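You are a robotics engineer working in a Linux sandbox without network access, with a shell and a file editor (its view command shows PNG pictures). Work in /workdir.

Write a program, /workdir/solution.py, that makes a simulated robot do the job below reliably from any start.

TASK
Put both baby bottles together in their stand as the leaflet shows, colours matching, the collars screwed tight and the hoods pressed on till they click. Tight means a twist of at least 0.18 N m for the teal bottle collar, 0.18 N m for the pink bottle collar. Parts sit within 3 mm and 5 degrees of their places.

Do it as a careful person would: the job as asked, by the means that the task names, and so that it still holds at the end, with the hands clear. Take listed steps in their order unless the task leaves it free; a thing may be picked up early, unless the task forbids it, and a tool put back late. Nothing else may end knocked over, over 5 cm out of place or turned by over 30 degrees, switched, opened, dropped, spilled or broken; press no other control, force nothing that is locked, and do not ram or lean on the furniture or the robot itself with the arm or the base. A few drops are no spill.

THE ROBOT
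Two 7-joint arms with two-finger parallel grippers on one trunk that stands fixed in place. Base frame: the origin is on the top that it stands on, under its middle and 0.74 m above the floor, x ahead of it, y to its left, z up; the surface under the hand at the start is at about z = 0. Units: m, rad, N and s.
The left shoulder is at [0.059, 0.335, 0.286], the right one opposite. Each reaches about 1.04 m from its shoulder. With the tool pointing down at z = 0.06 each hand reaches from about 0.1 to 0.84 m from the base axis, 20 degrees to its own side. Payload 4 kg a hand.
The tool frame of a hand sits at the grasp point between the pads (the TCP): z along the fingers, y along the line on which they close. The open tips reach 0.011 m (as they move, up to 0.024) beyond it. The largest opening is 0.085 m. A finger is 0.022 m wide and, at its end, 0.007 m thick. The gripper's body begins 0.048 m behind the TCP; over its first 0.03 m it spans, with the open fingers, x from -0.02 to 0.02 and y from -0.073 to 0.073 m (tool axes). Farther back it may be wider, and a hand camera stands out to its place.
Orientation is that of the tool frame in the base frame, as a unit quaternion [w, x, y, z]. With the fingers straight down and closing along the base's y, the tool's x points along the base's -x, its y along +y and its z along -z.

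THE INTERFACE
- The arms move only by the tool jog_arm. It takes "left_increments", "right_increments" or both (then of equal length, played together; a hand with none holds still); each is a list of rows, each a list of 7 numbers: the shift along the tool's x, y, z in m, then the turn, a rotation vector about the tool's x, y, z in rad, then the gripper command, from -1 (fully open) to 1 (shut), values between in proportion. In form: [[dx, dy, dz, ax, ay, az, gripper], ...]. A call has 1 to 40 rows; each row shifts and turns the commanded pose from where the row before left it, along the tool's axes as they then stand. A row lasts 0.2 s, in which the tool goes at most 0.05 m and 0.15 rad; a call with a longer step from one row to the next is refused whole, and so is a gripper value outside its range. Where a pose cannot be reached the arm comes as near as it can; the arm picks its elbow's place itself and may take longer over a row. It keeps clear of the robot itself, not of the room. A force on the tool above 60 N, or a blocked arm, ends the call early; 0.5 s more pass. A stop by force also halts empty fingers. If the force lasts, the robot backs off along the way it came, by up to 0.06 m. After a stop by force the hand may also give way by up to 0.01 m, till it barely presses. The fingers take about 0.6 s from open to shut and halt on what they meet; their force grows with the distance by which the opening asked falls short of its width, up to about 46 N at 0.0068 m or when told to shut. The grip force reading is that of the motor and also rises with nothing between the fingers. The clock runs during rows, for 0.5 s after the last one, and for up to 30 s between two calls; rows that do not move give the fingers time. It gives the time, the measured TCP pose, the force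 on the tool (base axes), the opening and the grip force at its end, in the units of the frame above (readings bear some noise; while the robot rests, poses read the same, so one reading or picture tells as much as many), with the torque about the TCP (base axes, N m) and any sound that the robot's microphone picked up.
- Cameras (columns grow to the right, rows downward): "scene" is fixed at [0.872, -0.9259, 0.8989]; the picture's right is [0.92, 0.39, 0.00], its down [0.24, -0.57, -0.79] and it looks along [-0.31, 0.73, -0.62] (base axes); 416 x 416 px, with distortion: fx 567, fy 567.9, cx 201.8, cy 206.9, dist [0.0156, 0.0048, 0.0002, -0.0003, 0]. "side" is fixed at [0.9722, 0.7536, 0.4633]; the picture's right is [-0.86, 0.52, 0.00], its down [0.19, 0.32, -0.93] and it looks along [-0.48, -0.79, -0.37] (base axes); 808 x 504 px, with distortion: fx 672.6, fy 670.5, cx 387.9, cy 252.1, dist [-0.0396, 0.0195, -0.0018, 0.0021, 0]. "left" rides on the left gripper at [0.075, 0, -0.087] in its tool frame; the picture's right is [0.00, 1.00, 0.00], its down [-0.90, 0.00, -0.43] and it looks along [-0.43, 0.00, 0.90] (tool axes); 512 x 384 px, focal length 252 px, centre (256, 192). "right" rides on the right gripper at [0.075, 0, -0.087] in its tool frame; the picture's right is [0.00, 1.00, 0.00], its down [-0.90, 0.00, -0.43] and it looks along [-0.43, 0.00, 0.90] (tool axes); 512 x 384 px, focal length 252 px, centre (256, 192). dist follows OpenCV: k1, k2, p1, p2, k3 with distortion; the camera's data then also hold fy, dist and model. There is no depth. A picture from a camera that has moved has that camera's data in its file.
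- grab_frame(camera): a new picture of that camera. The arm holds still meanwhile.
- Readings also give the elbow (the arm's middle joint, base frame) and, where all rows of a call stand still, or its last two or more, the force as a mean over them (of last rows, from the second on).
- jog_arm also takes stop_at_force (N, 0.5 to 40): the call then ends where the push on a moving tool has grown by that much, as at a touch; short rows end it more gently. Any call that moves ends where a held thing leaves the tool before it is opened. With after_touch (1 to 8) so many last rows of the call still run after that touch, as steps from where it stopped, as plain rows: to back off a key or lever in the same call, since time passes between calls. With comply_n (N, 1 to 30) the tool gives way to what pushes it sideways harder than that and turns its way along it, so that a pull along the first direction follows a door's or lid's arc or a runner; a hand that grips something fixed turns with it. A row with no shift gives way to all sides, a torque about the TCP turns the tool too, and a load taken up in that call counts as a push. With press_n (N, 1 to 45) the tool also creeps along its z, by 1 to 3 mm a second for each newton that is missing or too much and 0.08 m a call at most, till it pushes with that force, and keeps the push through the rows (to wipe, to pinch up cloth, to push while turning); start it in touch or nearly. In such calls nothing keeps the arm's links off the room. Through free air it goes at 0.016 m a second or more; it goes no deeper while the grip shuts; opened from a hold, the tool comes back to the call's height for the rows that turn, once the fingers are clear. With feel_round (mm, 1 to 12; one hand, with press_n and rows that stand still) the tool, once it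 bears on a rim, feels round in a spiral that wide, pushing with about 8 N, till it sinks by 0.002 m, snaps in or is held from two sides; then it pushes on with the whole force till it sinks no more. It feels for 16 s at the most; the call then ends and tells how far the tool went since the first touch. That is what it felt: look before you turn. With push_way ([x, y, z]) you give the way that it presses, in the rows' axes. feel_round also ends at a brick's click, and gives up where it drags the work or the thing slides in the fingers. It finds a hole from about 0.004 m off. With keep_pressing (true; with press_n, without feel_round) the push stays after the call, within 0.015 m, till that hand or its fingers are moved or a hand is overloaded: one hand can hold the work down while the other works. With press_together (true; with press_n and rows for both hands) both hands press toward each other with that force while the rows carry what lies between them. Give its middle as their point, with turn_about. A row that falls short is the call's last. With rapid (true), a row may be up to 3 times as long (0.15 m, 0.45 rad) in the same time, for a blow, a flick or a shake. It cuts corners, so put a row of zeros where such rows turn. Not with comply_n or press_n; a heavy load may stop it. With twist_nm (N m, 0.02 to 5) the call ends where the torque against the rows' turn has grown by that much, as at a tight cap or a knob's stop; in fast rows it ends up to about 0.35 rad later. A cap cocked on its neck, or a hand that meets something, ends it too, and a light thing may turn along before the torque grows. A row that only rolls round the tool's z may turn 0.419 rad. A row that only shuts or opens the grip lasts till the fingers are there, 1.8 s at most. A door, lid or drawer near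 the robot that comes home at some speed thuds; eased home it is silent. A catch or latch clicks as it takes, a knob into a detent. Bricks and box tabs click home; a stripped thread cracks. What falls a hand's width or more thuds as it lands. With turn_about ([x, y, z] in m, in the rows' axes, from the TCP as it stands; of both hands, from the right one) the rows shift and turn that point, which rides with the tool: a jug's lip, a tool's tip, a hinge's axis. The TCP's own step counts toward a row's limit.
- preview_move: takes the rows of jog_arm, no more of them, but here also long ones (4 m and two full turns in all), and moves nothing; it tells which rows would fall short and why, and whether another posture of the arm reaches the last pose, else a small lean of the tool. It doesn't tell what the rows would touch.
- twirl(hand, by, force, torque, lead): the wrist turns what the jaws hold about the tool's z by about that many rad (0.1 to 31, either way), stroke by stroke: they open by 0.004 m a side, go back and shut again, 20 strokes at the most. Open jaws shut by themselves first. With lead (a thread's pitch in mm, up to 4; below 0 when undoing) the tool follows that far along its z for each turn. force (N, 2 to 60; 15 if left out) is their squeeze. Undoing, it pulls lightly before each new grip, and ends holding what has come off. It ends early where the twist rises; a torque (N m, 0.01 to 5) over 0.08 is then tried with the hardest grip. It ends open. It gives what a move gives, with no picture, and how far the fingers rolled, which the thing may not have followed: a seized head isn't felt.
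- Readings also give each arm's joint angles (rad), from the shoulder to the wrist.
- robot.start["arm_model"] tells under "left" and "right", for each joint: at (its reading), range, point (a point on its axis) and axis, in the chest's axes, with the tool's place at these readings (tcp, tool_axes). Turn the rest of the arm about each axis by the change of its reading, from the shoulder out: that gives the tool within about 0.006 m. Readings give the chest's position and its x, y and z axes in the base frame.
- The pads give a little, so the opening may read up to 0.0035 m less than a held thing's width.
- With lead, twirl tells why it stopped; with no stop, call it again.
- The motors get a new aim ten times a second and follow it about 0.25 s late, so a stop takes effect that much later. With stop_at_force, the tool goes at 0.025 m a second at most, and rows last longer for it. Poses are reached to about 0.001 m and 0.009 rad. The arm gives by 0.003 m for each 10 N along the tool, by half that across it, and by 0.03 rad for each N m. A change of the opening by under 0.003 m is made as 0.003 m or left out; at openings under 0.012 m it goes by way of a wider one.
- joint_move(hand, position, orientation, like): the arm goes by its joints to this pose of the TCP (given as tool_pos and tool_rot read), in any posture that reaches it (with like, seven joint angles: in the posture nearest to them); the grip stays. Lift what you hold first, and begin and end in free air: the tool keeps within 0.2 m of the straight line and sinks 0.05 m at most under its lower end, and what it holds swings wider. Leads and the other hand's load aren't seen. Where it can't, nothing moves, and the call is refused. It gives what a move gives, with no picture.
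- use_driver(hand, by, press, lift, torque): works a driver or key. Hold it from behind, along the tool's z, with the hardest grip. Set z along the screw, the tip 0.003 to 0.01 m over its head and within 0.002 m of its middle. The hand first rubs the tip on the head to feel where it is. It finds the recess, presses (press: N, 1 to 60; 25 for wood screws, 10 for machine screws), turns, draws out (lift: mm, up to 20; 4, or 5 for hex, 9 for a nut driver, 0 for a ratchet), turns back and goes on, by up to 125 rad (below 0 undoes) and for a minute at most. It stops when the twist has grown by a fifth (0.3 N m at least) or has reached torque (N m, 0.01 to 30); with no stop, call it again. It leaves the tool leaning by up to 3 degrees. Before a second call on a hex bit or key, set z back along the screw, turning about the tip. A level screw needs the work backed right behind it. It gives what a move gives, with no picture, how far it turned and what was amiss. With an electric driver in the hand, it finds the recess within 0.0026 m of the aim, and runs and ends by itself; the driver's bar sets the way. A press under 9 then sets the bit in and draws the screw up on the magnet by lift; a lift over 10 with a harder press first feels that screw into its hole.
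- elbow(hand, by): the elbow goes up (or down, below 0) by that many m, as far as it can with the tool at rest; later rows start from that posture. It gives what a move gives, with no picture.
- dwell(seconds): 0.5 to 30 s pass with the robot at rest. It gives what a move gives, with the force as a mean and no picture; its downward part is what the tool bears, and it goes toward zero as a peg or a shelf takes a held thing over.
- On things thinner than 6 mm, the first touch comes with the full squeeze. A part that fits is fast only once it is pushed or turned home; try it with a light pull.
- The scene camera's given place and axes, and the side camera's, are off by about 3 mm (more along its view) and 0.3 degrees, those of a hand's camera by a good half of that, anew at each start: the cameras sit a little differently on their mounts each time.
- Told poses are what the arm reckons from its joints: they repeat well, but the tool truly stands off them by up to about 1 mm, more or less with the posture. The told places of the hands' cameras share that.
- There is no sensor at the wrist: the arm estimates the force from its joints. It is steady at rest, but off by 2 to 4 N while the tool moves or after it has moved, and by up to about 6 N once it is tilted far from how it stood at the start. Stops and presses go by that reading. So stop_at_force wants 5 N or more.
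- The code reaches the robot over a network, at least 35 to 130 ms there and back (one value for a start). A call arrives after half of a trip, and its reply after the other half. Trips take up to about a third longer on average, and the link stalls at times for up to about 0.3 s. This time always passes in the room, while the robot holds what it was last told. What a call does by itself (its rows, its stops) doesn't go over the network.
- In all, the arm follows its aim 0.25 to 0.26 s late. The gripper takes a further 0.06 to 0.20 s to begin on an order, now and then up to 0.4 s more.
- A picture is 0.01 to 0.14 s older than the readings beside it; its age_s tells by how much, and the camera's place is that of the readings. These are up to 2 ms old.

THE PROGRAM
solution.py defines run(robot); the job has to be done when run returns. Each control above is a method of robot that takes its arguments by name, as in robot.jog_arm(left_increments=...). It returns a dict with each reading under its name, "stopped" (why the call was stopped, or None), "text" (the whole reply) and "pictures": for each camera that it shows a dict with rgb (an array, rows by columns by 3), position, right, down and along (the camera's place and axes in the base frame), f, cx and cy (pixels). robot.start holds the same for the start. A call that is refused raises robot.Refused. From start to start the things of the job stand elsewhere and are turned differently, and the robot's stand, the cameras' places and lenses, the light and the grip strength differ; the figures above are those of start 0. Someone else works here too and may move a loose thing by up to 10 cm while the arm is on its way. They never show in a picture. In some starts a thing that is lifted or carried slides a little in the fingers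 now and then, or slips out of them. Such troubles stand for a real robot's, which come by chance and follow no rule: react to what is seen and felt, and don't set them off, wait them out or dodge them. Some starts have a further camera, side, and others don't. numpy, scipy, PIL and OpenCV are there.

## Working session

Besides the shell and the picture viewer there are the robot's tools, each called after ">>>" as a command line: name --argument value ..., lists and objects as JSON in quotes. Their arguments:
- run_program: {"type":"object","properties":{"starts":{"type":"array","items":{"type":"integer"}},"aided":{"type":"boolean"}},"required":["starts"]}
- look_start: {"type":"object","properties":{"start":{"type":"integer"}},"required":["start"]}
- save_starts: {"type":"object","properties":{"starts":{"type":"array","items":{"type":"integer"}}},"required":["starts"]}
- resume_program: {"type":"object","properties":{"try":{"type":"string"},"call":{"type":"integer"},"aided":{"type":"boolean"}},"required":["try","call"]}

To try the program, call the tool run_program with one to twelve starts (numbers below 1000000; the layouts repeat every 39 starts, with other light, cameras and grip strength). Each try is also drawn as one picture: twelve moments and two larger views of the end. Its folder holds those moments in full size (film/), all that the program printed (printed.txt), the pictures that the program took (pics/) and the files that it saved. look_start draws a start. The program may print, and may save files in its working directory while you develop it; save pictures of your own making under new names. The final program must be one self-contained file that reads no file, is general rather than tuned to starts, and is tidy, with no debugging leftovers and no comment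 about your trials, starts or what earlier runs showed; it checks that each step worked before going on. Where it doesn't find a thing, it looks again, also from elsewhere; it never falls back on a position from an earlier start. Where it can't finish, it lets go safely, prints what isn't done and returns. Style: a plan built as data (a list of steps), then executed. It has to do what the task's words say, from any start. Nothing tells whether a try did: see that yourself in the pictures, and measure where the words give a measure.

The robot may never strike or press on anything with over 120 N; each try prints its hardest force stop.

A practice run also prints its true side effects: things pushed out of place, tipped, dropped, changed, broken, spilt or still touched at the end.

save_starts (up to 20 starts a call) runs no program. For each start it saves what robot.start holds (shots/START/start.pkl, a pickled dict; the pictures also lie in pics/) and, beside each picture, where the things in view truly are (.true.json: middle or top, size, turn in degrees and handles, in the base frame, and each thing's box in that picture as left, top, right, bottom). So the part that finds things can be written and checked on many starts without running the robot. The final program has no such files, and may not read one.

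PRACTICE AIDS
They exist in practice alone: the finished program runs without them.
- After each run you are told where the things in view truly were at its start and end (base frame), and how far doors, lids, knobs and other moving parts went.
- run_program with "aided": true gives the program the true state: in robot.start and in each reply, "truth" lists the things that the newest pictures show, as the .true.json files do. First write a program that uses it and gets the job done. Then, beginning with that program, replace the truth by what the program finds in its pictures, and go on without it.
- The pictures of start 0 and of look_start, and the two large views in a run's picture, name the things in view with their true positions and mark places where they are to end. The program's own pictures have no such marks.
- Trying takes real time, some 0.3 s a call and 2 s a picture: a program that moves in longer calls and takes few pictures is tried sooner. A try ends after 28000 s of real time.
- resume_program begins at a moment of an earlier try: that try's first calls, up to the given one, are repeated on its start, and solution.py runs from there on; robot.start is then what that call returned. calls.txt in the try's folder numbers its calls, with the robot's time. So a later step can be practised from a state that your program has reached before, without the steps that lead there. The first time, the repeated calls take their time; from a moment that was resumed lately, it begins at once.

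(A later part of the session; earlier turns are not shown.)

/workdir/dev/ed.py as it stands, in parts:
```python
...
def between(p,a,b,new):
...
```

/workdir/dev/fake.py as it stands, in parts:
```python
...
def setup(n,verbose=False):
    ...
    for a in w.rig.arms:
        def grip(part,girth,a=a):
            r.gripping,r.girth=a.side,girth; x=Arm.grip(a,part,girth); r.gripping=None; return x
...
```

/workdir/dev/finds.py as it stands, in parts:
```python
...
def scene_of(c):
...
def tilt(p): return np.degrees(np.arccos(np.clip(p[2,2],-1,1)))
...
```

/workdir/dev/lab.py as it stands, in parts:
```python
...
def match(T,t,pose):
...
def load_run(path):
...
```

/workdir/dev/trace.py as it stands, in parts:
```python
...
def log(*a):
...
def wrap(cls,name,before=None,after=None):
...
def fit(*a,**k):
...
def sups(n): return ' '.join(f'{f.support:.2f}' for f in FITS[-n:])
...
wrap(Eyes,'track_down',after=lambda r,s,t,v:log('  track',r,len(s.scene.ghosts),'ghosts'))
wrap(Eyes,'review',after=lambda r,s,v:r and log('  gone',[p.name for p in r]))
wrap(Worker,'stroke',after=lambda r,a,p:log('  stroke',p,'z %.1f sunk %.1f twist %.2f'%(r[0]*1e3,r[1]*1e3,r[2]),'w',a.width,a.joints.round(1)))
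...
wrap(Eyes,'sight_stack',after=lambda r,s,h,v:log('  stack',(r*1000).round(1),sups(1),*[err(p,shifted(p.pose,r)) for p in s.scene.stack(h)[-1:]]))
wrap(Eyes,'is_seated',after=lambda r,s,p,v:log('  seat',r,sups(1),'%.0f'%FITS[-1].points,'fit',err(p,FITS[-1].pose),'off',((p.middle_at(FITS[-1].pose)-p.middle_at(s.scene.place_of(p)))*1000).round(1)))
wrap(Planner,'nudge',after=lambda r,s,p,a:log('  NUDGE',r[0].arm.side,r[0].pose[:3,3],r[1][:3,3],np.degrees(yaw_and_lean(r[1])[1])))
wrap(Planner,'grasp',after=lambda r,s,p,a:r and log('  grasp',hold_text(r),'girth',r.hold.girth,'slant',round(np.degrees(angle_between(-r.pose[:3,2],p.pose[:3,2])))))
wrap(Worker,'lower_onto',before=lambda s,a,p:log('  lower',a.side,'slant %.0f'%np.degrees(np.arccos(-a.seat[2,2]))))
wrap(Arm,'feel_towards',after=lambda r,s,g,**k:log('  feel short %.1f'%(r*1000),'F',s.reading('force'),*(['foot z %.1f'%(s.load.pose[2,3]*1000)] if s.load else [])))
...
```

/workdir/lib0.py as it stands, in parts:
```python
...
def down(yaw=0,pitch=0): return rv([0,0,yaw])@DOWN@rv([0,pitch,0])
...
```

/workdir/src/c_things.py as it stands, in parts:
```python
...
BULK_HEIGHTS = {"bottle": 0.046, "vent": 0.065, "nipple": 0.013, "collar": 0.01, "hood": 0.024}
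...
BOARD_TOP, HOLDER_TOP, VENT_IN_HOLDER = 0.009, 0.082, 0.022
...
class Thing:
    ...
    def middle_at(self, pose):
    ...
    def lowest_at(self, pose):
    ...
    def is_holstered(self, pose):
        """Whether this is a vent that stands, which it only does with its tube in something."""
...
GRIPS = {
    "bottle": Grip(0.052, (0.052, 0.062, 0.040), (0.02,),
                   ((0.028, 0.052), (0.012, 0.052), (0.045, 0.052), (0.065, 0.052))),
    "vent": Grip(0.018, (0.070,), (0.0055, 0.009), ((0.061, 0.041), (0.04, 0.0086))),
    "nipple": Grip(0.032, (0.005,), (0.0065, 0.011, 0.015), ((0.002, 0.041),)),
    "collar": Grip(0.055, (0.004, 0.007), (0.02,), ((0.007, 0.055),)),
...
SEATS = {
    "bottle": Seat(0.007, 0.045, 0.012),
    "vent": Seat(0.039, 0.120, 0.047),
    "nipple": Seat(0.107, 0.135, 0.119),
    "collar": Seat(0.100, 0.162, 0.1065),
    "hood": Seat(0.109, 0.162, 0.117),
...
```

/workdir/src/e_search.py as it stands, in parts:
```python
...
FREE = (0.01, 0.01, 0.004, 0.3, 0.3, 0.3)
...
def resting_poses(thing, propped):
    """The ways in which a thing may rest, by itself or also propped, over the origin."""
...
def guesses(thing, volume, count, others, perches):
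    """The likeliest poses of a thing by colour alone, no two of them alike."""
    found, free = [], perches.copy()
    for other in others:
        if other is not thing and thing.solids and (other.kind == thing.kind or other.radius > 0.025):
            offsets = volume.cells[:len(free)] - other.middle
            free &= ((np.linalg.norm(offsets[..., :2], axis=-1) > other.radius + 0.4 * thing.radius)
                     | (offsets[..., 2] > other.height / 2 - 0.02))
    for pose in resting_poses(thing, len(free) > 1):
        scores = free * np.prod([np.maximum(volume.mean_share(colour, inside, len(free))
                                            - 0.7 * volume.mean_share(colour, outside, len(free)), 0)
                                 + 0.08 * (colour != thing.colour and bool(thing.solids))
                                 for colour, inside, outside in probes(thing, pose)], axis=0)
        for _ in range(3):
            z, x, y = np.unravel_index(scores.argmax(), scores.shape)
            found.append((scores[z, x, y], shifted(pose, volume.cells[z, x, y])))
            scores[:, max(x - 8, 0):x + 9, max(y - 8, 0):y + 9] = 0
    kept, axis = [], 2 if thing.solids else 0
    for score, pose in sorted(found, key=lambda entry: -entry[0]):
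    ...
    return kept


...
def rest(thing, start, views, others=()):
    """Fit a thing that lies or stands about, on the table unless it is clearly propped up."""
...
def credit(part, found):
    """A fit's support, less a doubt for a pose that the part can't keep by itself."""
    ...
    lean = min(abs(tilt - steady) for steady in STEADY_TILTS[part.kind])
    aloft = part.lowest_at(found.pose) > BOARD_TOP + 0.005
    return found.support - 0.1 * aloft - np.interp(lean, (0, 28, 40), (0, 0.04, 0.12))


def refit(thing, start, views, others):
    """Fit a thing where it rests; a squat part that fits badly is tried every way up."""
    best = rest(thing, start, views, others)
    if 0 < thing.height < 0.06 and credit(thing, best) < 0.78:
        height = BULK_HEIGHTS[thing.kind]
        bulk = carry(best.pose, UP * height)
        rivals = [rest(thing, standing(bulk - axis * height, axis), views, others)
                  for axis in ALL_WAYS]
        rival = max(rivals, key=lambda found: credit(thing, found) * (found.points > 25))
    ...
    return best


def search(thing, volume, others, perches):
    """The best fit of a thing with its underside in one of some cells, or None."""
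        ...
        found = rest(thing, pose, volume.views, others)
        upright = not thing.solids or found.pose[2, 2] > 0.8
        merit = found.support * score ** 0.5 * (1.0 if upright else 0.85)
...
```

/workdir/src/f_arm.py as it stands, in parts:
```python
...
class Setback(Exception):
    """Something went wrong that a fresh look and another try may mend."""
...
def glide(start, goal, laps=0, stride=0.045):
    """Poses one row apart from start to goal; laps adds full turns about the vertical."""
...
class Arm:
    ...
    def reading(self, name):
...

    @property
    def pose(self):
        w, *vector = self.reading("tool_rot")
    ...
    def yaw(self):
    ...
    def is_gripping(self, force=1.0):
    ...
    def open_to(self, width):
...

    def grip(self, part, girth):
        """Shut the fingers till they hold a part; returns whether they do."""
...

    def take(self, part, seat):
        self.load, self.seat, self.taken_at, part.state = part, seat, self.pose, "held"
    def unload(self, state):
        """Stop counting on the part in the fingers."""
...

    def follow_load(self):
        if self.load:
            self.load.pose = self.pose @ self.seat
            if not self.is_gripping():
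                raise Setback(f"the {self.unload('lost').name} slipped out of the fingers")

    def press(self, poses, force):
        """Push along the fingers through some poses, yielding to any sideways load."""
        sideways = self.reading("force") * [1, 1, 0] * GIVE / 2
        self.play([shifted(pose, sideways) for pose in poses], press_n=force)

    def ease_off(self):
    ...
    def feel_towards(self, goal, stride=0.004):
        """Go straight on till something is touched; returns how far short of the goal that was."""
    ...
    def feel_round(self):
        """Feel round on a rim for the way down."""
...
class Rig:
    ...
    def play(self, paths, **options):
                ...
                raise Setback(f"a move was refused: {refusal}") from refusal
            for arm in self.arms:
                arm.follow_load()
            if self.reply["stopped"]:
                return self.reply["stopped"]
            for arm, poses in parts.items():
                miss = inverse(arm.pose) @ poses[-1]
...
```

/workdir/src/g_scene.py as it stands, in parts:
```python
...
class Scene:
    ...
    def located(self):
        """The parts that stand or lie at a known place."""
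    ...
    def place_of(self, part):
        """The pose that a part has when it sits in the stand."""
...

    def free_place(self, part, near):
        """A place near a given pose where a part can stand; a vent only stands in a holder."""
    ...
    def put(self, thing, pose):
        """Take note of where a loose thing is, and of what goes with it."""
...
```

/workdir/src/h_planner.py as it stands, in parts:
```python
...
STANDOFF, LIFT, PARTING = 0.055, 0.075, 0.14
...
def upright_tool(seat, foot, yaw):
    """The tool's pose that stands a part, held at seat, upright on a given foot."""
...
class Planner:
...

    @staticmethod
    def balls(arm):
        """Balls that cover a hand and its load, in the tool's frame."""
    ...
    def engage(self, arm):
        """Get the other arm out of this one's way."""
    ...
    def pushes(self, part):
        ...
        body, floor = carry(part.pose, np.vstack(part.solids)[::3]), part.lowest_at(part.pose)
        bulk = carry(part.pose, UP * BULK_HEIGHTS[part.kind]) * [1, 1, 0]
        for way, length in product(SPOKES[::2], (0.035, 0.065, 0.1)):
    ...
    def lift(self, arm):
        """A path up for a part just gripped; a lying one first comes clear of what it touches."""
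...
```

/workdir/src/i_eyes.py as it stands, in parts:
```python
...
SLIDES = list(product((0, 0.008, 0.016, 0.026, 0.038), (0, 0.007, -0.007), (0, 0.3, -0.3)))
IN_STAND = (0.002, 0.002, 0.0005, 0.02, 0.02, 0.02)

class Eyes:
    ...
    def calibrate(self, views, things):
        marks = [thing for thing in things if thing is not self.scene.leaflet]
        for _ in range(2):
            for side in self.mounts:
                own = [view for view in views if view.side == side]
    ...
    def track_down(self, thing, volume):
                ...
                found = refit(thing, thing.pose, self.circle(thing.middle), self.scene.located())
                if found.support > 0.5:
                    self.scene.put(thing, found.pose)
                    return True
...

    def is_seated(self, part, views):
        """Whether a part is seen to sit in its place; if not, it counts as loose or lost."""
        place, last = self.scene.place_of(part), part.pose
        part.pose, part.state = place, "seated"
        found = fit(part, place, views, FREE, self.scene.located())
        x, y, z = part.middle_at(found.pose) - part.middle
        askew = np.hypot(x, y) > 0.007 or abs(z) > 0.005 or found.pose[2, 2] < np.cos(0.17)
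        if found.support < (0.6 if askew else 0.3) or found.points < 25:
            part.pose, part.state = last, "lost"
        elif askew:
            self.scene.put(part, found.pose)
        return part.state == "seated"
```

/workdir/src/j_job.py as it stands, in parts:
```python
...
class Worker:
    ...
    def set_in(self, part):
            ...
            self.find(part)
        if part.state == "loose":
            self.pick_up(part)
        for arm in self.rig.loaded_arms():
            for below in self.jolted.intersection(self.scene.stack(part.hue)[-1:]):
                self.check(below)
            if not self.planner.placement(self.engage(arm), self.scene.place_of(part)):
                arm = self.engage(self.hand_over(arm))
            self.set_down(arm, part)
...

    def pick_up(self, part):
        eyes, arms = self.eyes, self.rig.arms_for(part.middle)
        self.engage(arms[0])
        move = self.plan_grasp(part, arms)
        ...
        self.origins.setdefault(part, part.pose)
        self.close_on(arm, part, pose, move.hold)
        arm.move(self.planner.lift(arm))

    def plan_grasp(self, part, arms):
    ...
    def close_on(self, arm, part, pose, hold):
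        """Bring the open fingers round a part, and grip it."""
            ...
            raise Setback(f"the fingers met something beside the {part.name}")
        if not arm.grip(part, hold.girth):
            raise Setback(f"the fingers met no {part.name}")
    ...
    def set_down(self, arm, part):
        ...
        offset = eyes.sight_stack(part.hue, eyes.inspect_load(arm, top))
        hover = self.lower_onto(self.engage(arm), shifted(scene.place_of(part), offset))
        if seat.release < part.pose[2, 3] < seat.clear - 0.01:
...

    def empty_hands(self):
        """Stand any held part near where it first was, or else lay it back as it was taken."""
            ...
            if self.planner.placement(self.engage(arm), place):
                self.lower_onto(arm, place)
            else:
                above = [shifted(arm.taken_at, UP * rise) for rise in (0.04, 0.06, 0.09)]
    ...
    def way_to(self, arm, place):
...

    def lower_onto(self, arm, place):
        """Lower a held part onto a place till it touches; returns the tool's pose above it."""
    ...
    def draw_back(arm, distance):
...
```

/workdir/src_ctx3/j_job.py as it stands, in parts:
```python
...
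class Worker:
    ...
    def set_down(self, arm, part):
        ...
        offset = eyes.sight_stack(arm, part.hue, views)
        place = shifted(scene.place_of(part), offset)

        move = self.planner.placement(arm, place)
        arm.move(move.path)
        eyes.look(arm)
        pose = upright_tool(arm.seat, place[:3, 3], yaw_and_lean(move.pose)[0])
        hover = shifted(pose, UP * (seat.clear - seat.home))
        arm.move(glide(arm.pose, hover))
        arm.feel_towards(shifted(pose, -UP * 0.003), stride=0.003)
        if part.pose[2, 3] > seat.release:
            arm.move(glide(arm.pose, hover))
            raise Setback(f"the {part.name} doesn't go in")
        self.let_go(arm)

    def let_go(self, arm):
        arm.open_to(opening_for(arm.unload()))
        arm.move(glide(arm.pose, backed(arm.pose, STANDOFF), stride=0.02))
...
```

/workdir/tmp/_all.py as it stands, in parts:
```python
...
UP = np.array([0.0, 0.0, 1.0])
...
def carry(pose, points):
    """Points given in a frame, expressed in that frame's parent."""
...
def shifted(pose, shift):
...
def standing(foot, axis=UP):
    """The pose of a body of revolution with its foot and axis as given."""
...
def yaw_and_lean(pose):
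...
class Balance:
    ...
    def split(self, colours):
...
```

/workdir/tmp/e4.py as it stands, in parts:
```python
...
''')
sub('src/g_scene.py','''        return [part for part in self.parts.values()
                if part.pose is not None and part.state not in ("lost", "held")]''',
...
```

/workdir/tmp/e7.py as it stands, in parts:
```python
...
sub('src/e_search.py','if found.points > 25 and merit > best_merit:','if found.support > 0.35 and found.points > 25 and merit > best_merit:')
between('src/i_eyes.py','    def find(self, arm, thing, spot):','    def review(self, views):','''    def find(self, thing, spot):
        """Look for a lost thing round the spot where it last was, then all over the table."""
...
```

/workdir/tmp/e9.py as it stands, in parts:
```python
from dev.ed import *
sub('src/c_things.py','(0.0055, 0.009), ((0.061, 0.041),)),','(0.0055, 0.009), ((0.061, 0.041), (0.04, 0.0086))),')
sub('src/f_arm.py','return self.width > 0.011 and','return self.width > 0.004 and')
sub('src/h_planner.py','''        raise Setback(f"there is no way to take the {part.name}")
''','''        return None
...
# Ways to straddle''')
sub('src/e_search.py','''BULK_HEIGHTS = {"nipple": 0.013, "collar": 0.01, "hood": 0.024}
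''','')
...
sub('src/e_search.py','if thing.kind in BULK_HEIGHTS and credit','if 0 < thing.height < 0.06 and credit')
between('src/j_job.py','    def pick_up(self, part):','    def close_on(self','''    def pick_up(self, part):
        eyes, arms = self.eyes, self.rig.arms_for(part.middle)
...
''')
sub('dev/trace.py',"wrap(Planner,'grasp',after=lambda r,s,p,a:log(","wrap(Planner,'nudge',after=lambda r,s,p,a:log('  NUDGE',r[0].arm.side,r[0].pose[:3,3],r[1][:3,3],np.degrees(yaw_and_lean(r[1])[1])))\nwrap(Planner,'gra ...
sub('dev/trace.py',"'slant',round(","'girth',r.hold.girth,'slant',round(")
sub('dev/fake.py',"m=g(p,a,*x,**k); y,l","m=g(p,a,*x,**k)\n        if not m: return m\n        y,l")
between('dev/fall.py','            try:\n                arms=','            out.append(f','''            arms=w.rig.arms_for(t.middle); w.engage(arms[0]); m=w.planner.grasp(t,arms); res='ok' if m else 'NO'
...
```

```bash
cd /workdir && cat > tmp/e10.py <<'EOF'
from dev.ed import *
# firmer takeover, re-tightening
between('src/f_arm.py','    def grip(self, part, girth):','    def take(self, part, seat):','''    def grip(self, part, girth, force=2.0):
        """Shut the fingers till they hold a part with some force; returns whether they hold it."""
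        for squeeze in GRIPS[part.kind].squeezes:
            if not self.is_gripping(force) and max(girth - squeeze, 0) < self.asked:
                self.open_to(girth - squeeze)
        self.girth = girth
        return self.is_gripping()

''')
between('src/f_arm.py','    def follow_load(self):','    def press(self','''    def follow_load(self):
        """Keep track of a held part; a grip that has gone slack is tightened."""
        if self.load:
            part, self.load = self.load, None
            part.pose = self.pose @ self.seat
            holding = self.is_gripping() or self.grip(part, self.girth)
            self.load = part
            if not holding:
                raise Setback(f"the {self.unload('lost').name} slipped out of the fingers")

''')
sub('src/f_arm.py','''            for arm in self.arms:
                arm.follow_load()
            if self.reply["stopped"]:
                return self.reply["stopped"]
''','''            stopped = self.reply["stopped"]
            for arm in self.arms:
                arm.follow_load()
            if stopped:
                return stopped
''')
sub('src/j_job.py','''        if not arm.grip(part, hold.girth):''','''        if not arm.grip(part, hold.girth, force=6.5 if part.state == "held" else 2.0):''')
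# seated test
between('src/i_eyes.py','    def is_seated(self, part, views):',None,'''    def is_seated(self, part, views):
        """Whether a part is seen to sit in its place; if not, it counts as loose or lost."""
        place, last = self.scene.place_of(part), part.pose
        part.pose, part.state = place, "seated"
        snug, free = (fit(part, place, views, spread, self.scene.located())
                      for spread in (IN_PLACE, FREE))
        found = free if free.support > snug.support + 0.12 else snug
        x, y, z = part.middle_at(found.pose) - part.middle
        askew = np.hypot(x, y) > 0.007 or abs(z) > 0.0045 or found.pose[2, 2] < np.cos(0.17)
        if found.support < (0.6 if askew else 0.3) or found.points < 25:
            part.pose, part.state = last, "lost"
        elif askew:
            self.scene.put(part, found.pose)
        return part.state == "seated"
''')
sub('src/i_eyes.py','''IN_STAND = (''','''IN_PLACE = (0.003, 0.003, 0.001, 0.01, 0.01, 0.01)
IN_STAND = (''')
# twins and implausible poses
sub('src/e_search.py','''    aloft = part.lowest_at(found.pose) > BOARD_TOP + 0.005
''','''    floor = VENT_IN_HOLDER if part.is_holstered(found.pose) else BOARD_TOP
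    aloft = part.lowest_at(found.pose) > floor + 0.005
''')
sub('src/e_search.py','if 0 < thing.height < 0.06 and credit','if thing.solids and thing.kind != "bottle" and credit')
sub('src/e_search.py','a squat part that fits badly','a small part that fits badly')
sub('src/e_search.py','''        height = BULK_HEIGHTS[thing.kind]
        bulk = carry(best.pose, UP * height)
        rivals = [rest(thing, standing(bulk - axis * height, axis), views, others)
''','''        bulk, height = thing.bulk_at(best.pose), BULK_HEIGHTS[thing.kind]
        rivals = [rest(thing, standing(bulk - axis * height, axis), views, others)
''')
sub('src/c_things.py','''    @property
    def middle(self):''','''    def bulk_at(self, pose):
        return carry(pose, UP * BULK_HEIGHTS.get(self.kind, 0.0))

    def is_mistaken_for(self, other, pose):
        """Whether a pose puts it just where another thing of its kind is known to be."""
        apart = np.linalg.norm(self.bulk_at(pose) - other.bulk_at(other.pose))
        return other is not self and other.kind == self.kind and apart < max(self.radius, 0.02)

    @property
    def middle(self):''')
sub('src/h_planner.py','bulk = carry(part.pose, UP * BULK_HEIGHTS[part.kind]) * [1, 1, 0]','bulk = part.bulk_at(part.pose) * [1, 1, 0]')
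between('src/e_search.py','        upright = not thing.solids or found',None,'''        merit = (credit(thing, found) if thing.solids else found.support) * score ** 0.5
        mistaken = any(thing.is_mistaken_for(other, found.pose) for other in others)
        if found.support > 0.35 and found.points > 25 and merit > best_merit and not mistaken:
            best, best_merit = found, merit
    return best
''')
between('src/e_search.py','    found, free = [], perches.copy()','    for pose in resting_poses(thing, len(free)','''    found, free = [], perches.copy()
    cells = volume.cells[:len(free)]
    for other in others if thing.solids else ():
        sideways = np.linalg.norm(cells[..., :2] - other.middle[:2], axis=-1)
        if other.kind == thing.kind and other is not thing:
            free &= sideways > 1.2 * thing.radius
        elif other.radius > 0.025 and other is not thing:
            free &= ((sideways > other.radius + 0.4 * thing.radius)
                     | (cells[..., 2] > other.middle[2] + other.height / 2 - 0.02))
''')
sub('src/i_eyes.py','''                if found.support > 0.5:
''','''                twin = any(thing.is_mistaken_for(part, found.pose) for part in self.scene.located())
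                if found.support > 0.5 and not twin:
''')
sub('src/i_eyes.py','''        for _ in range(2):
            if thing.state == "loose" or''','''        for _ in range(3):
            if thing.state == "loose" or''')
# collar that may have taken on the thread
sub('src/j_job.py','''        if part.state == "loose":
            self.pick_up(part)
''','''        if part.state == "loose":
            arm = self.pick_up(part)
            if self.scene.is_on_neck(part):
                self.let_in(arm, self.scene.place_of(part), arm.yaw, 0.015)
            else:
                arm.move(self.planner.lift(arm))
''')
sub('src/j_job.py','''        self.close_on(arm, part, pose, move.hold)
        arm.move(self.planner.lift(arm))
''','''        self.close_on(arm, part, pose, move.hold)
        return arm
''')
sub('src/j_job.py','''    def pick_up(self, part):
''','''    def pick_up(self, part):
        """Look closely at a loose part and grip it; returns the arm that holds it."""
''')
sub('src/g_scene.py','''    def free_place(self''','''    def is_on_neck(self, part):
        """Whether this is a collar so nearly in place that lifting it might lift the bottle."""
        off = np.linalg.norm(part.middle - part.middle_at(self.place_of(part)))
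        return part.kind == "collar" and off < 0.02 and part.pose[2, 2] > 0.85

    def free_place(self''')
between('src/j_job.py','        hover = self.lower_onto(self.engage(arm), shifted(','    def empty_hands','''        place = shifted(scene.place_of(part), offset)
        self.let_in(arm, place, self.bring_over(self.engage(arm), place), seat.clear - seat.home)

    def let_in(self, arm, place, yaw, height):
        """Lower a held part into its place from some height, and let go once it is down."""
        part, seat = arm.load, SEATS[arm.load.kind]
        hover = self.lower_onto(arm, place, yaw, height)
        if seat.release < part.pose[2, 3] < seat.clear - 0.01:
            arm.feel_round()
        if part.pose[2, 3] > seat.release:
            arm.move(glide(arm.pose, hover))
            raise Setback(f"the {part.name} doesn't go in")
        arm.unload("set").pose = self.scene.place_of(part)
        self.draw_back(arm, STANDOFF)

''')
sub('src/j_job.py','''                self.lower_onto(arm, place)
''','''                self.lower_onto(arm, place, self.bring_over(arm, place), 0.03)
''')
between('src/j_job.py','    def lower_onto(self, arm, place):','    @staticmethod\n    def draw_back','''    def bring_over(self, arm, place):
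        """Bring a held part to where it hangs clear over a place; returns the tool's yaw."""
        move = self.way_to(arm, place)
        arm.move(move.path)
        return yaw_and_lean(move.pose)[0]

    @staticmethod
    def lower_onto(arm, place, yaw, height):
        """Lower a held part onto a place till it touches; returns the tool's pose above it."""
        pose = upright_tool(arm.seat, place[:3, 3], yaw)
        hover = shifted(pose, UP * height)
        arm.move(glide(arm.pose, hover, stride=0.015))
        arm.feel_towards(shifted(pose, -UP * 0.003), stride=0.003)
        return hover

''')
sub('dev/trace.py',"wrap(Worker,'lower_onto',before=lambda s,a,p:","wrap(Worker,'lower_onto',before=lambda a,p,y,h:")
sub('dev/trace.py',"""log('  seat',r,sups(1),""","""log('  seat',r,sups(2),""")
sub('dev/trace.py',"wrap(Eyes,'review'","wrap(Arm,'grip',after=lambda r,s,p,g,force=2:(force>2 or p.state=='held') and log('  grip',r,s.width,s.reading('grasp_force')))\nwrap(Eyes,'review'")
sub('dev/fake.py','def grip(part,girth,a=a):','def grip(part,girth,force=2,a=a):')
EOF
python3 -m tmp.e10; python3 -m tmp.f3 1014#310; cat > tmp/s3.py <<'EOF'
from dev.finds import *
import re
# replay of all seated checks: snug vs free support
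out={}
for p in sorted(glob.glob('runs/02[1-9]*/log.txt')):
    run=p.split('/')[1]; txt=open(p).read().splitlines(); R,view=load_run(run); cur=None
    for i,l in enumerate(txt):
        m=re.search(r'#(\d+)   seat (\w+)',l)
        if not m or ' find ' in txt[i-1] or 'square' in txt[i-1]: continue
        G=[r for r in R if r['call']<=int(m[1])][-2:]
        c=dict(things=G[0]['things'],kind='hood',hue='pink',rec=G,view=view); s,_,V=scene_of(c)
        for t in s.parts.values():
            if t.state=='set':
                x=match(G[0]['truth']+G[1]['truth'],t,t.pose); t.state='seated'
                a,b=(fit(t,t.pose,V,sp,s.located()) for sp in(IN_PLACE,FREE)); d=(t.middle_at(a.pose)-t.middle)*1e3
                out.setdefault(t.kind,[]).append((a.support,b.support-a.support,np.hypot(*d[:2]),d[2],tilt(b.pose),a.points,x[1]['tilt'],run[:3]+run[9:]+'#'+m[1]))
for k,L in out.items():
    good=np.array([l[:6] for l in L if l[6]<3]); print(k,len(good),'min',good.min(0).round(2),'max',good.max(0).round(2),[(np.round(l[:7],2).tolist(),l[7]) for l in L if l[6]>=3])
EOF
python3 -m tmp.s3
```

```text
025.1014#310 [0.521, 0.169, 0.012] 111 spot [0.418 0.084 0.157]
  0.66 [0.523 0.159 0.034] 35 -> 0.52 42 [0.52  0.158 0.029] 52
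  0.58 [0.528 0.164 0.034] 35 -> 0.40 35 [0.528 0.16  0.037] 60
  0.57 [0.523 0.169 0.024] 145 -> 0.31 25 [0.529 0.166 0.019] 142
  0.57 [0.538 0.169 0.017] 112 -> 0.49 42 [0.538 0.165 0.021] 111
  0.51 [ 0.448 -0.131  0.066] 145 -> 0.36 19 [ 0.438 -0.132  0.064] 127
  0.48 [ 0.453 -0.131  0.066] 145 -> 0.35 19 [ 0.456 -0.135  0.066] 144
True
bottle 24 min [  0.66  -0.02   0.29  -2.26   0.07 111.94] max [  0.9    0.02   1.95   0.76   1.39 155.99] []
vent 23 min [  0.87  -0.01   0.21  -1.04   0.1  122.56] max [  0.95   0.02   2.37   1.04   2.22 134.85] []
nipple 21 min [ 0.27 -0.01  0.3  -0.43  0.07 34.99] max [  0.92   0.04   2.43   1.01   4.35 117.25] []
collar 18 min [  0.84  -0.01   0.06  -1.57   0.55 146.63] max [  0.95   0.04   2.3    0.53  11.37 169.16] [([0.37, 0.59, 1.86, 2.05, 16.33, 66.79, 16.0], '0231008#278')]
hood 13 min [  0.64  -0.02   0.61  -0.93   0.12 101.84] max [  0.87   0.04   1.79   1.1    1.11 138.94] []
```

```bash
cd /workdir && ls && wc -l src/*.py
```

```text
build.py
colstat.py
data
dev
exp1.py
exp2.py
exp3.py
exp4.py
exp5.py
exp6.py
exp7.py
lib0.py
mont.py
pics
runs
shots
solution.py
src
src_ctx3
src_ctx4
src_ctx5
start0
t1.py
tmp
tools.py
    93 src/a_geometry.py
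    51 src/b_gripper.py
   222 src/c_things.py
   288 src/d_sight.py
   165 src/e_search.py
   247 src/f_arm.py
   100 src/g_scene.py
   402 src/h_planner.py
   236 src/i_eyes.py
   350 src/j_job.py
  2154 total
```

```bash
cd /workdir && cat src/j_job.py
```

```text
# ---------------------------------------------------------------- the job

ATTEMPTS = 10
SCREW_GRIP_HEIGHT = 0.0365
COLLAR_CROWN = 0.047
MOST_STROKES = 7
SCREW_PRESS = 32
SCREW_STROKE = 4.4
TIGHT_TWIST = 0.22


@dataclass(frozen=True)
class Step:
    """One thing to do to one part, and the state that the part is in once it is done."""
    action: str
    kind: str
    hue: str
    outcome: str

    def __str__(self):
        return f"{self.action.replace('_', ' ')} the {self.hue} {self.kind}"


PUTTING_IN = [("set_in", "set"), ("check", "seated")]
LEAFLET = (
    ("bottle", PUTTING_IN),
    ("vent", PUTTING_IN),
    ("nipple", PUTTING_IN),
    ("collar", PUTTING_IN + [("screw_tight", "fastened")]),
    ("hood", PUTTING_IN + [("press_on", "fastened")]),
)
PLAN = [Step(action, kind, hue, outcome)
        for kind, actions in LEAFLET for hue in HUES for action, outcome in actions]


class Worker:
    """Carries out the steps of the plan."""

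    def __init__(self, robot):
        self.rig, self.scene = Rig(robot), Scene()
        self.planner = Planner(self.rig, self.scene)
        self.eyes = Eyes(self.rig, self.scene, self.planner)
        self.engage = self.planner.engage
        self.origins, self.jolted = {}, set()

    def set_in(self, part):
        if part.state != "held":
            self.empty_hands()
        if part.state == "lost":
            self.find(part)
        if part.state == "loose":
            arm = self.pick_up(part)
            if self.scene.is_on_neck(part):
                self.let_in(arm, self.scene.place_of(part), arm.yaw, 0.015)
            else:
                arm.move(self.planner.lift(arm))
        for arm in self.rig.loaded_arms():
            for below in self.jolted.intersection(self.scene.stack(part.hue)[-1:]):
                self.check(below)
            if not self.planner.placement(self.engage(arm), self.scene.place_of(part)):
                arm = self.engage(self.hand_over(arm))
            self.set_down(arm, part)

    def find(self, thing):
        spot = thing.middle_at(self.scene.place_of(thing) if thing.pose is None else thing.pose)
        self.eyes.find(thing, spot)

    def check(self, part):
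        arm = min(self.rig.arms, key=lambda arm: np.linalg.norm(arm.pose[:3, 3] - part.middle))
        views = self.eyes.look_round(self.engage(arm), part.middle, arm.yaw)
        self.jolted.discard(part)
        if not self.eyes.is_seated(part, views):
            raise Setback(f"the {part.name} doesn't sit in its place")

    def pick_up(self, part):
        """Look closely at a loose part and grip it; returns the arm that holds it."""
        eyes, arms = self.eyes, self.rig.arms_for(part.middle)
        self.engage(arms[0])
        move = self.plan_grasp(part, arms)
        arm = self.engage(move.arm)
        arm.asked = FULL_OPENING
        views = eyes.look_round(arm, part.middle, yaw_and_lean(move.pose)[0])
        eyes.confirm(part, views)
        for _ in range(3):
            move, before = self.plan_grasp(part, [arm]), part.pose
            arm.asked = move.opening
            arm.move(move.path)
            views.append(eyes.look(arm))
            eyes.confirm(part, views)
            sway, middle = swing(before[:3, 2], part.pose[:3, 2]), part.middle_at(before)
            if np.linalg.norm(sway) < 0.1 and np.linalg.norm(part.middle - middle) < 0.005:
                break
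        else:
            raise Setback(f"the {part.name} can't be made out")
        pose = frame(part.middle, turn(sway)) @ frame(-middle) @ move.pose
        self.origins.setdefault(part, part.pose)
        self.close_on(arm, part, pose, move.hold)
        return arm

    def plan_grasp(self, part, arms):
        """A way to grip a part; one that has fallen into a tight spot is pushed out of it."""
        move = self.planner.grasp(part, arms)
        if move:
            return move
        if part.is_holstered(part.pose):
            raise Setback(f"there is no way to take the {part.name}")
        move, end = self.planner.nudge(part, arms[:1])
        arm, push = move.arm, end[:3, 3] - move.pose[:3, 3]
        arm.asked = move.opening
        arm.move(move.path)
        part.pose, part.state = shifted(part.pose, push), "lost"
        if arm.feel_towards(move.pose) < 0.004:
            arm.feel_towards(end)
        clear = shifted(arm.pose, UP * 0.004 - unit(push) * 0.006)
        arm.move(through([arm.pose, clear, shifted(clear, UP * LIFT)]))
        raise Setback(f"the {part.name} had to be pushed into the open")

    def close_on(self, arm, part, pose, hold):
        """Bring the open fingers round a part, and grip it."""
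        arm.move(glide(arm.pose, backed(pose, STANDOFF)))
        if arm.feel_towards(pose, stride=0.005) > 0.003:
            tips = [(0, side * (arm.width / 2 + 0.005), reach(arm.width)) for side in (1, -1)]
            self.scene.bumps += [(x, y, 0.008, z) for x, y, z in carry(arm.pose, tips)]
            raise Setback(f"the fingers met something beside the {part.name}")
        if not arm.grip(part, hold.girth, force=6.5 if part.state == "held" else 2.0):
            raise Setback(f"the fingers met no {part.name}")
        miss = inverse(arm.pose) @ pose
        miss[1, 3] = 0
        arm.take(part, miss @ inverse(hold.pose))

    def hand_over(self, giver):
        """Pass a part to the other hand, which takes it from above."""
        part, taker, planner = giver.load, self.rig.other(giver), self.planner
        for pose, hold in planner.handovers(giver, part, Hold(inverse(giver.seat), giver.girth, 0)):
            path = planner.route(giver, pose, glide(pose, backed(pose, PARTING)))
            if path and planner.approach(taker, pose @ giver.seat @ hold.pose):
                break
        else:
            raise Setback(f"there is no way to hand the {part.name} over")
        giver.move(path)
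        seat = giver.seat
        self.eyes.inspect_load(giver, part.middle)
        if giver.seat is not seat:
            raise Setback(f"the {part.name} has slid in the fingers")
        path = planner.approach(taker, part.pose @ hold.pose)
        if not path:
            raise Setback(f"the {taker.side} arm has no way to the {part.name}")
        taker.asked = hold.girth + PLAY
        taker.move(path)
        self.close_on(taker, part, part.pose @ hold.pose, hold)
        giver.load = None
        self.draw_back(giver, PARTING)
        return taker

    def set_down(self, arm, part):
        scene, eyes, seat = self.scene, self.eyes, SEATS[part.kind]
        place = scene.place_of(part)
        top = place[:3, 3] + UP * (seat.clear - seat.home - 0.015)
        arm.move(self.planner.threshold(arm, self.way_to(arm, place).pose, top))
        offset = eyes.sight_stack(part.hue, eyes.inspect_load(arm, top))
        place = shifted(scene.place_of(part), offset)
        self.let_in(arm, place, self.bring_over(self.engage(arm), place), seat.clear - seat.home)

    def let_in(self, arm, place, yaw, height):
        """Lower a held part into its place from some height, and let go once it is down."""
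        part, seat = arm.load, SEATS[arm.load.kind]
        hover = self.lower_onto(arm, place, yaw, height)
        if seat.release < part.pose[2, 3] < seat.clear - 0.01:
            arm.feel_round()
        if part.pose[2, 3] > seat.release:
            arm.move(glide(arm.pose, hover))
            raise Setback(f"the {part.name} doesn't go in")
        arm.unload("set").pose = self.scene.place_of(part)
        self.draw_back(arm, STANDOFF)

    def empty_hands(self):
        """Stand any held part near where it first was, or else lay it back as it was taken."""
        for arm in self.rig.loaded_arms():
            part, place = arm.load, self.scene.free_place(arm.load, self.origins[arm.load])
            if self.planner.placement(self.engage(arm), place):
                self.lower_onto(arm, place, self.bring_over(arm, place), 0.03)
            else:
                above = [shifted(arm.taken_at, UP * rise) for rise in (0.04, 0.06, 0.09)]
                arm.move(self.planner.reach_any(arm, above, f"lay the {part.name} down"))
                arm.feel_towards(arm.taken_at, stride=0.003)
            self.scene.put(arm.unload("loose"), part.pose)
            self.draw_back(arm, STANDOFF)

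    def way_to(self, arm, place):
        move = self.planner.placement(arm, place)
        if not move:
            raise Setback(f"there is no way to set the {arm.load.name} down")
        return move

    def bring_over(self, arm, place):
        """Bring a held part to where it hangs clear over a place; returns the tool's yaw."""
        move = self.way_to(arm, place)
        arm.move(move.path)
        return yaw_and_lean(move.pose)[0]

    @staticmethod
    def lower_onto(arm, place, yaw, height):
        """Lower a held part onto a place till it touches; returns the tool's pose above it."""
        pose = upright_tool(arm.seat, place[:3, 3], yaw)
        hover = shifted(pose, UP * height)
        arm.move(glide(arm.pose, hover, stride=0.015))
        arm.feel_towards(shifted(pose, -UP * 0.003), stride=0.003)
        return hover

    @staticmethod
    def draw_back(arm, distance):
        arm.open_to(arm.girth + PLAY)
        arm.move(glide(arm.pose, backed(arm.pose, distance), stride=0.02))

    def stack_top(self, part):
        """The arm that is to work on a seated part, and the point on its axis at its foot."""
        self.empty_hands()
        arm = self.engage(self.rig.arms_for(part.middle)[0])
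        views = self.eyes.look_round(arm, part.middle, easy_yaw(arm, part.middle))
        offset = self.eyes.sight_stack(part.hue, views)
        return arm, self.scene.place_of(part)[:3, 3] + offset

    def hover_over(self, arm, point, height):
        """Bring the upright tool over a point; returns its pose at that point."""
        goals = [tool_pose(point + UP * height, arm.yaw + yaw) for yaw in (0, 1, -1, 2, -2, np.pi)]
        arm.move(self.planner.reach_any(arm, goals, "reach over the stand"))
        return tool_pose(point, arm.yaw)

    def screw_tight(self, collar):
        """Turn the collar while pressing on it, so that the bottle stays put till it is tight."""
        arm, foot = self.stack_top(collar)
        arm.asked, press = GRIPS["collar"].width + PLAY, SCREW_PRESS
        spot = self.hover_over(arm, foot + UP * (SCREW_GRIP_HEIGHT + 0.001), 0.06)[:3, 3]
        for _ in range(MOST_STROKES):
            way = np.sign(arm.chain.forward(arm.joints)[2][6] @ arm.pose[:3, 2])
            arm.move(rolled(arm.pose, -way * arm.joints[6] - SCREW_STROKE / 2, 0.17))
            self.grip_crown(arm, tool_pose(spot, arm.yaw))
            spot[2], sunk, twist = self.stroke(arm, press)
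            arm.move(glide(arm.pose, tool_pose(spot + UP * 0.025, arm.yaw)))
            if sunk < 0.0006 and spot[2] < TIGHT_COLLAR + SCREW_GRIP_HEIGHT + 0.003:
                if twist > TIGHT_TWIST:
                    collar.state = "fastened"
                    collar.pose = self.scene.place_of(collar)
                    break
                press = min(press + 5, 42)
        arm.move(glide(arm.pose, backed(arm.pose, 0.045)))
        if collar.state != "fastened":
            raise Setback(f"the {collar.name} doesn't come tight")

    @staticmethod
    def grip_crown(arm, pose):
        """Grip the narrow top of a collar, with the fingertips just over its shoulder."""
        for _ in range(5):
            arm.move(glide(arm.pose, backed(pose, 0.01)))
            arm.feel_towards(pose)
            arm.open_to(COLLAR_CROWN - 0.009)
            gripping = arm.is_gripping()
            if gripping and abs(arm.width - COLLAR_CROWN) < 0.004:
                return
            too_low = arm.width > COLLAR_CROWN
            arm.open_to(GRIPS["collar"].width + PLAY)
            pose = backed(pose, 0.002 if too_low else -0.003)
        raise Setback("the fingers missed the collar")

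    @staticmethod
    def stroke(arm, press):
        """One turn of the wrist; returns the height reached, its late descent, and the twist."""
        twists, heights = [], []
        for _ in range(4):
            arm.press(rolled(arm.pose, SCREW_STROKE / 4, 0.11), press)
            twists.append(arm.reading("wrist_torque")[2])
            heights.append(arm.pose[2, 3])
        arm.ease_off()
        arm.open_to(GRIPS["collar"].width + PLAY)
        twist = np.mean(twists[1:]) - arm.reading("wrist_torque")[2]
        return heights[-1] + 0.001, heights[0] - heights[-1], twist

    def press_on(self, hood):
        """Press the hood's crown with shut fingertips till it clicks."""
        arm, foot = self.stack_top(hood)
        arm.asked = 0.0
        pose = self.hover_over(arm, foot + UP * (hood.height + reach(0.0)), 0.03)
        arm.feel_towards(backed(pose, -0.005), stride=0.003)
        for force in (20, 30, 38, 45):
            arm.press([arm.pose] * 8, force)
            if "snap" in self.rig.reply["text"]:
                hood.state = "fastened"
                break
        arm.ease_off()
        arm.move(glide(arm.pose, backed(pose, 0.03)))
        arm.asked = FULL_OPENING
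        if hood.state != "fastened":
            hood.state = "set"
            raise Setback(f"the {hood.name} didn't click")

    def recover(self):
        """After a setback, doubt what sits loosely near a hand, and draw low hands back up."""
        for part, arm in product(self.scene.located(), self.rig.arms):
            if part.state == "seated" and np.linalg.norm(arm.pose[:3, 3] - part.middle) < 0.15:
                self.jolted.add(part)
        for arm in self.rig.arms:
            with suppress(Setback):
                arm.play([arm.pose])
            if not arm.load:
                arm.open_to(max(arm.width + 0.01, 0.06))
            if arm.pose[2, 3] < 0.22:
                clear = backed(arm.pose, 0.0 if arm.load else 0.04)
                arm.play(glide(arm.pose, clear, stride=0.02) + glide(clear, shifted(clear, UP * 0.06)))

    def attempt(self, action, *arguments):
        """Try something, and recover if it fails; returns whether it worked."""
        try:
            action(*arguments)
            return True
        except Setback as setback:
            print(f"setback: {setback}")
            with suppress(Setback):
                self.recover()
            return False

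    def take(self, step, afresh):
        if afresh:
            self.attempt(self.empty_hands)
        if self.scene.stand.state == "lost":
            self.find(self.scene.stand)
        getattr(self, step.action)(self.scene.parts[step.kind, step.hue])

    def open_steps(self, plan):
        return [step for step in plan
                if not self.scene.parts[step.kind, step.hue].has_reached(step.outcome)]

    def carry_out(self, plan):
        """Always take the first open step; give a bottle up when a step of it keeps failing."""
        failures = Counter()
        while steps := self.open_steps(plan):
            step = steps[0]
            failures[step] += not self.attempt(self.take, step, failures[step] % 3 == 2)
            if failures[step] == ATTEMPTS:
                plan = [other for other in plan if other.hue != step.hue]


def run(robot):
    worker = Worker(robot)
    if any(worker.attempt(worker.eyes.survey) for _ in range(3)):
        worker.carry_out(PLAN)
    any(worker.attempt(worker.empty_hands) for _ in range(3))
    for arm in worker.rig.arms:
        worker.attempt(worker.engage, arm)
    left = [str(step) for step in worker.open_steps(PLAN)]
    print("not done: " + "; ".join(left) if left else "done: both bottles are put together")
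```

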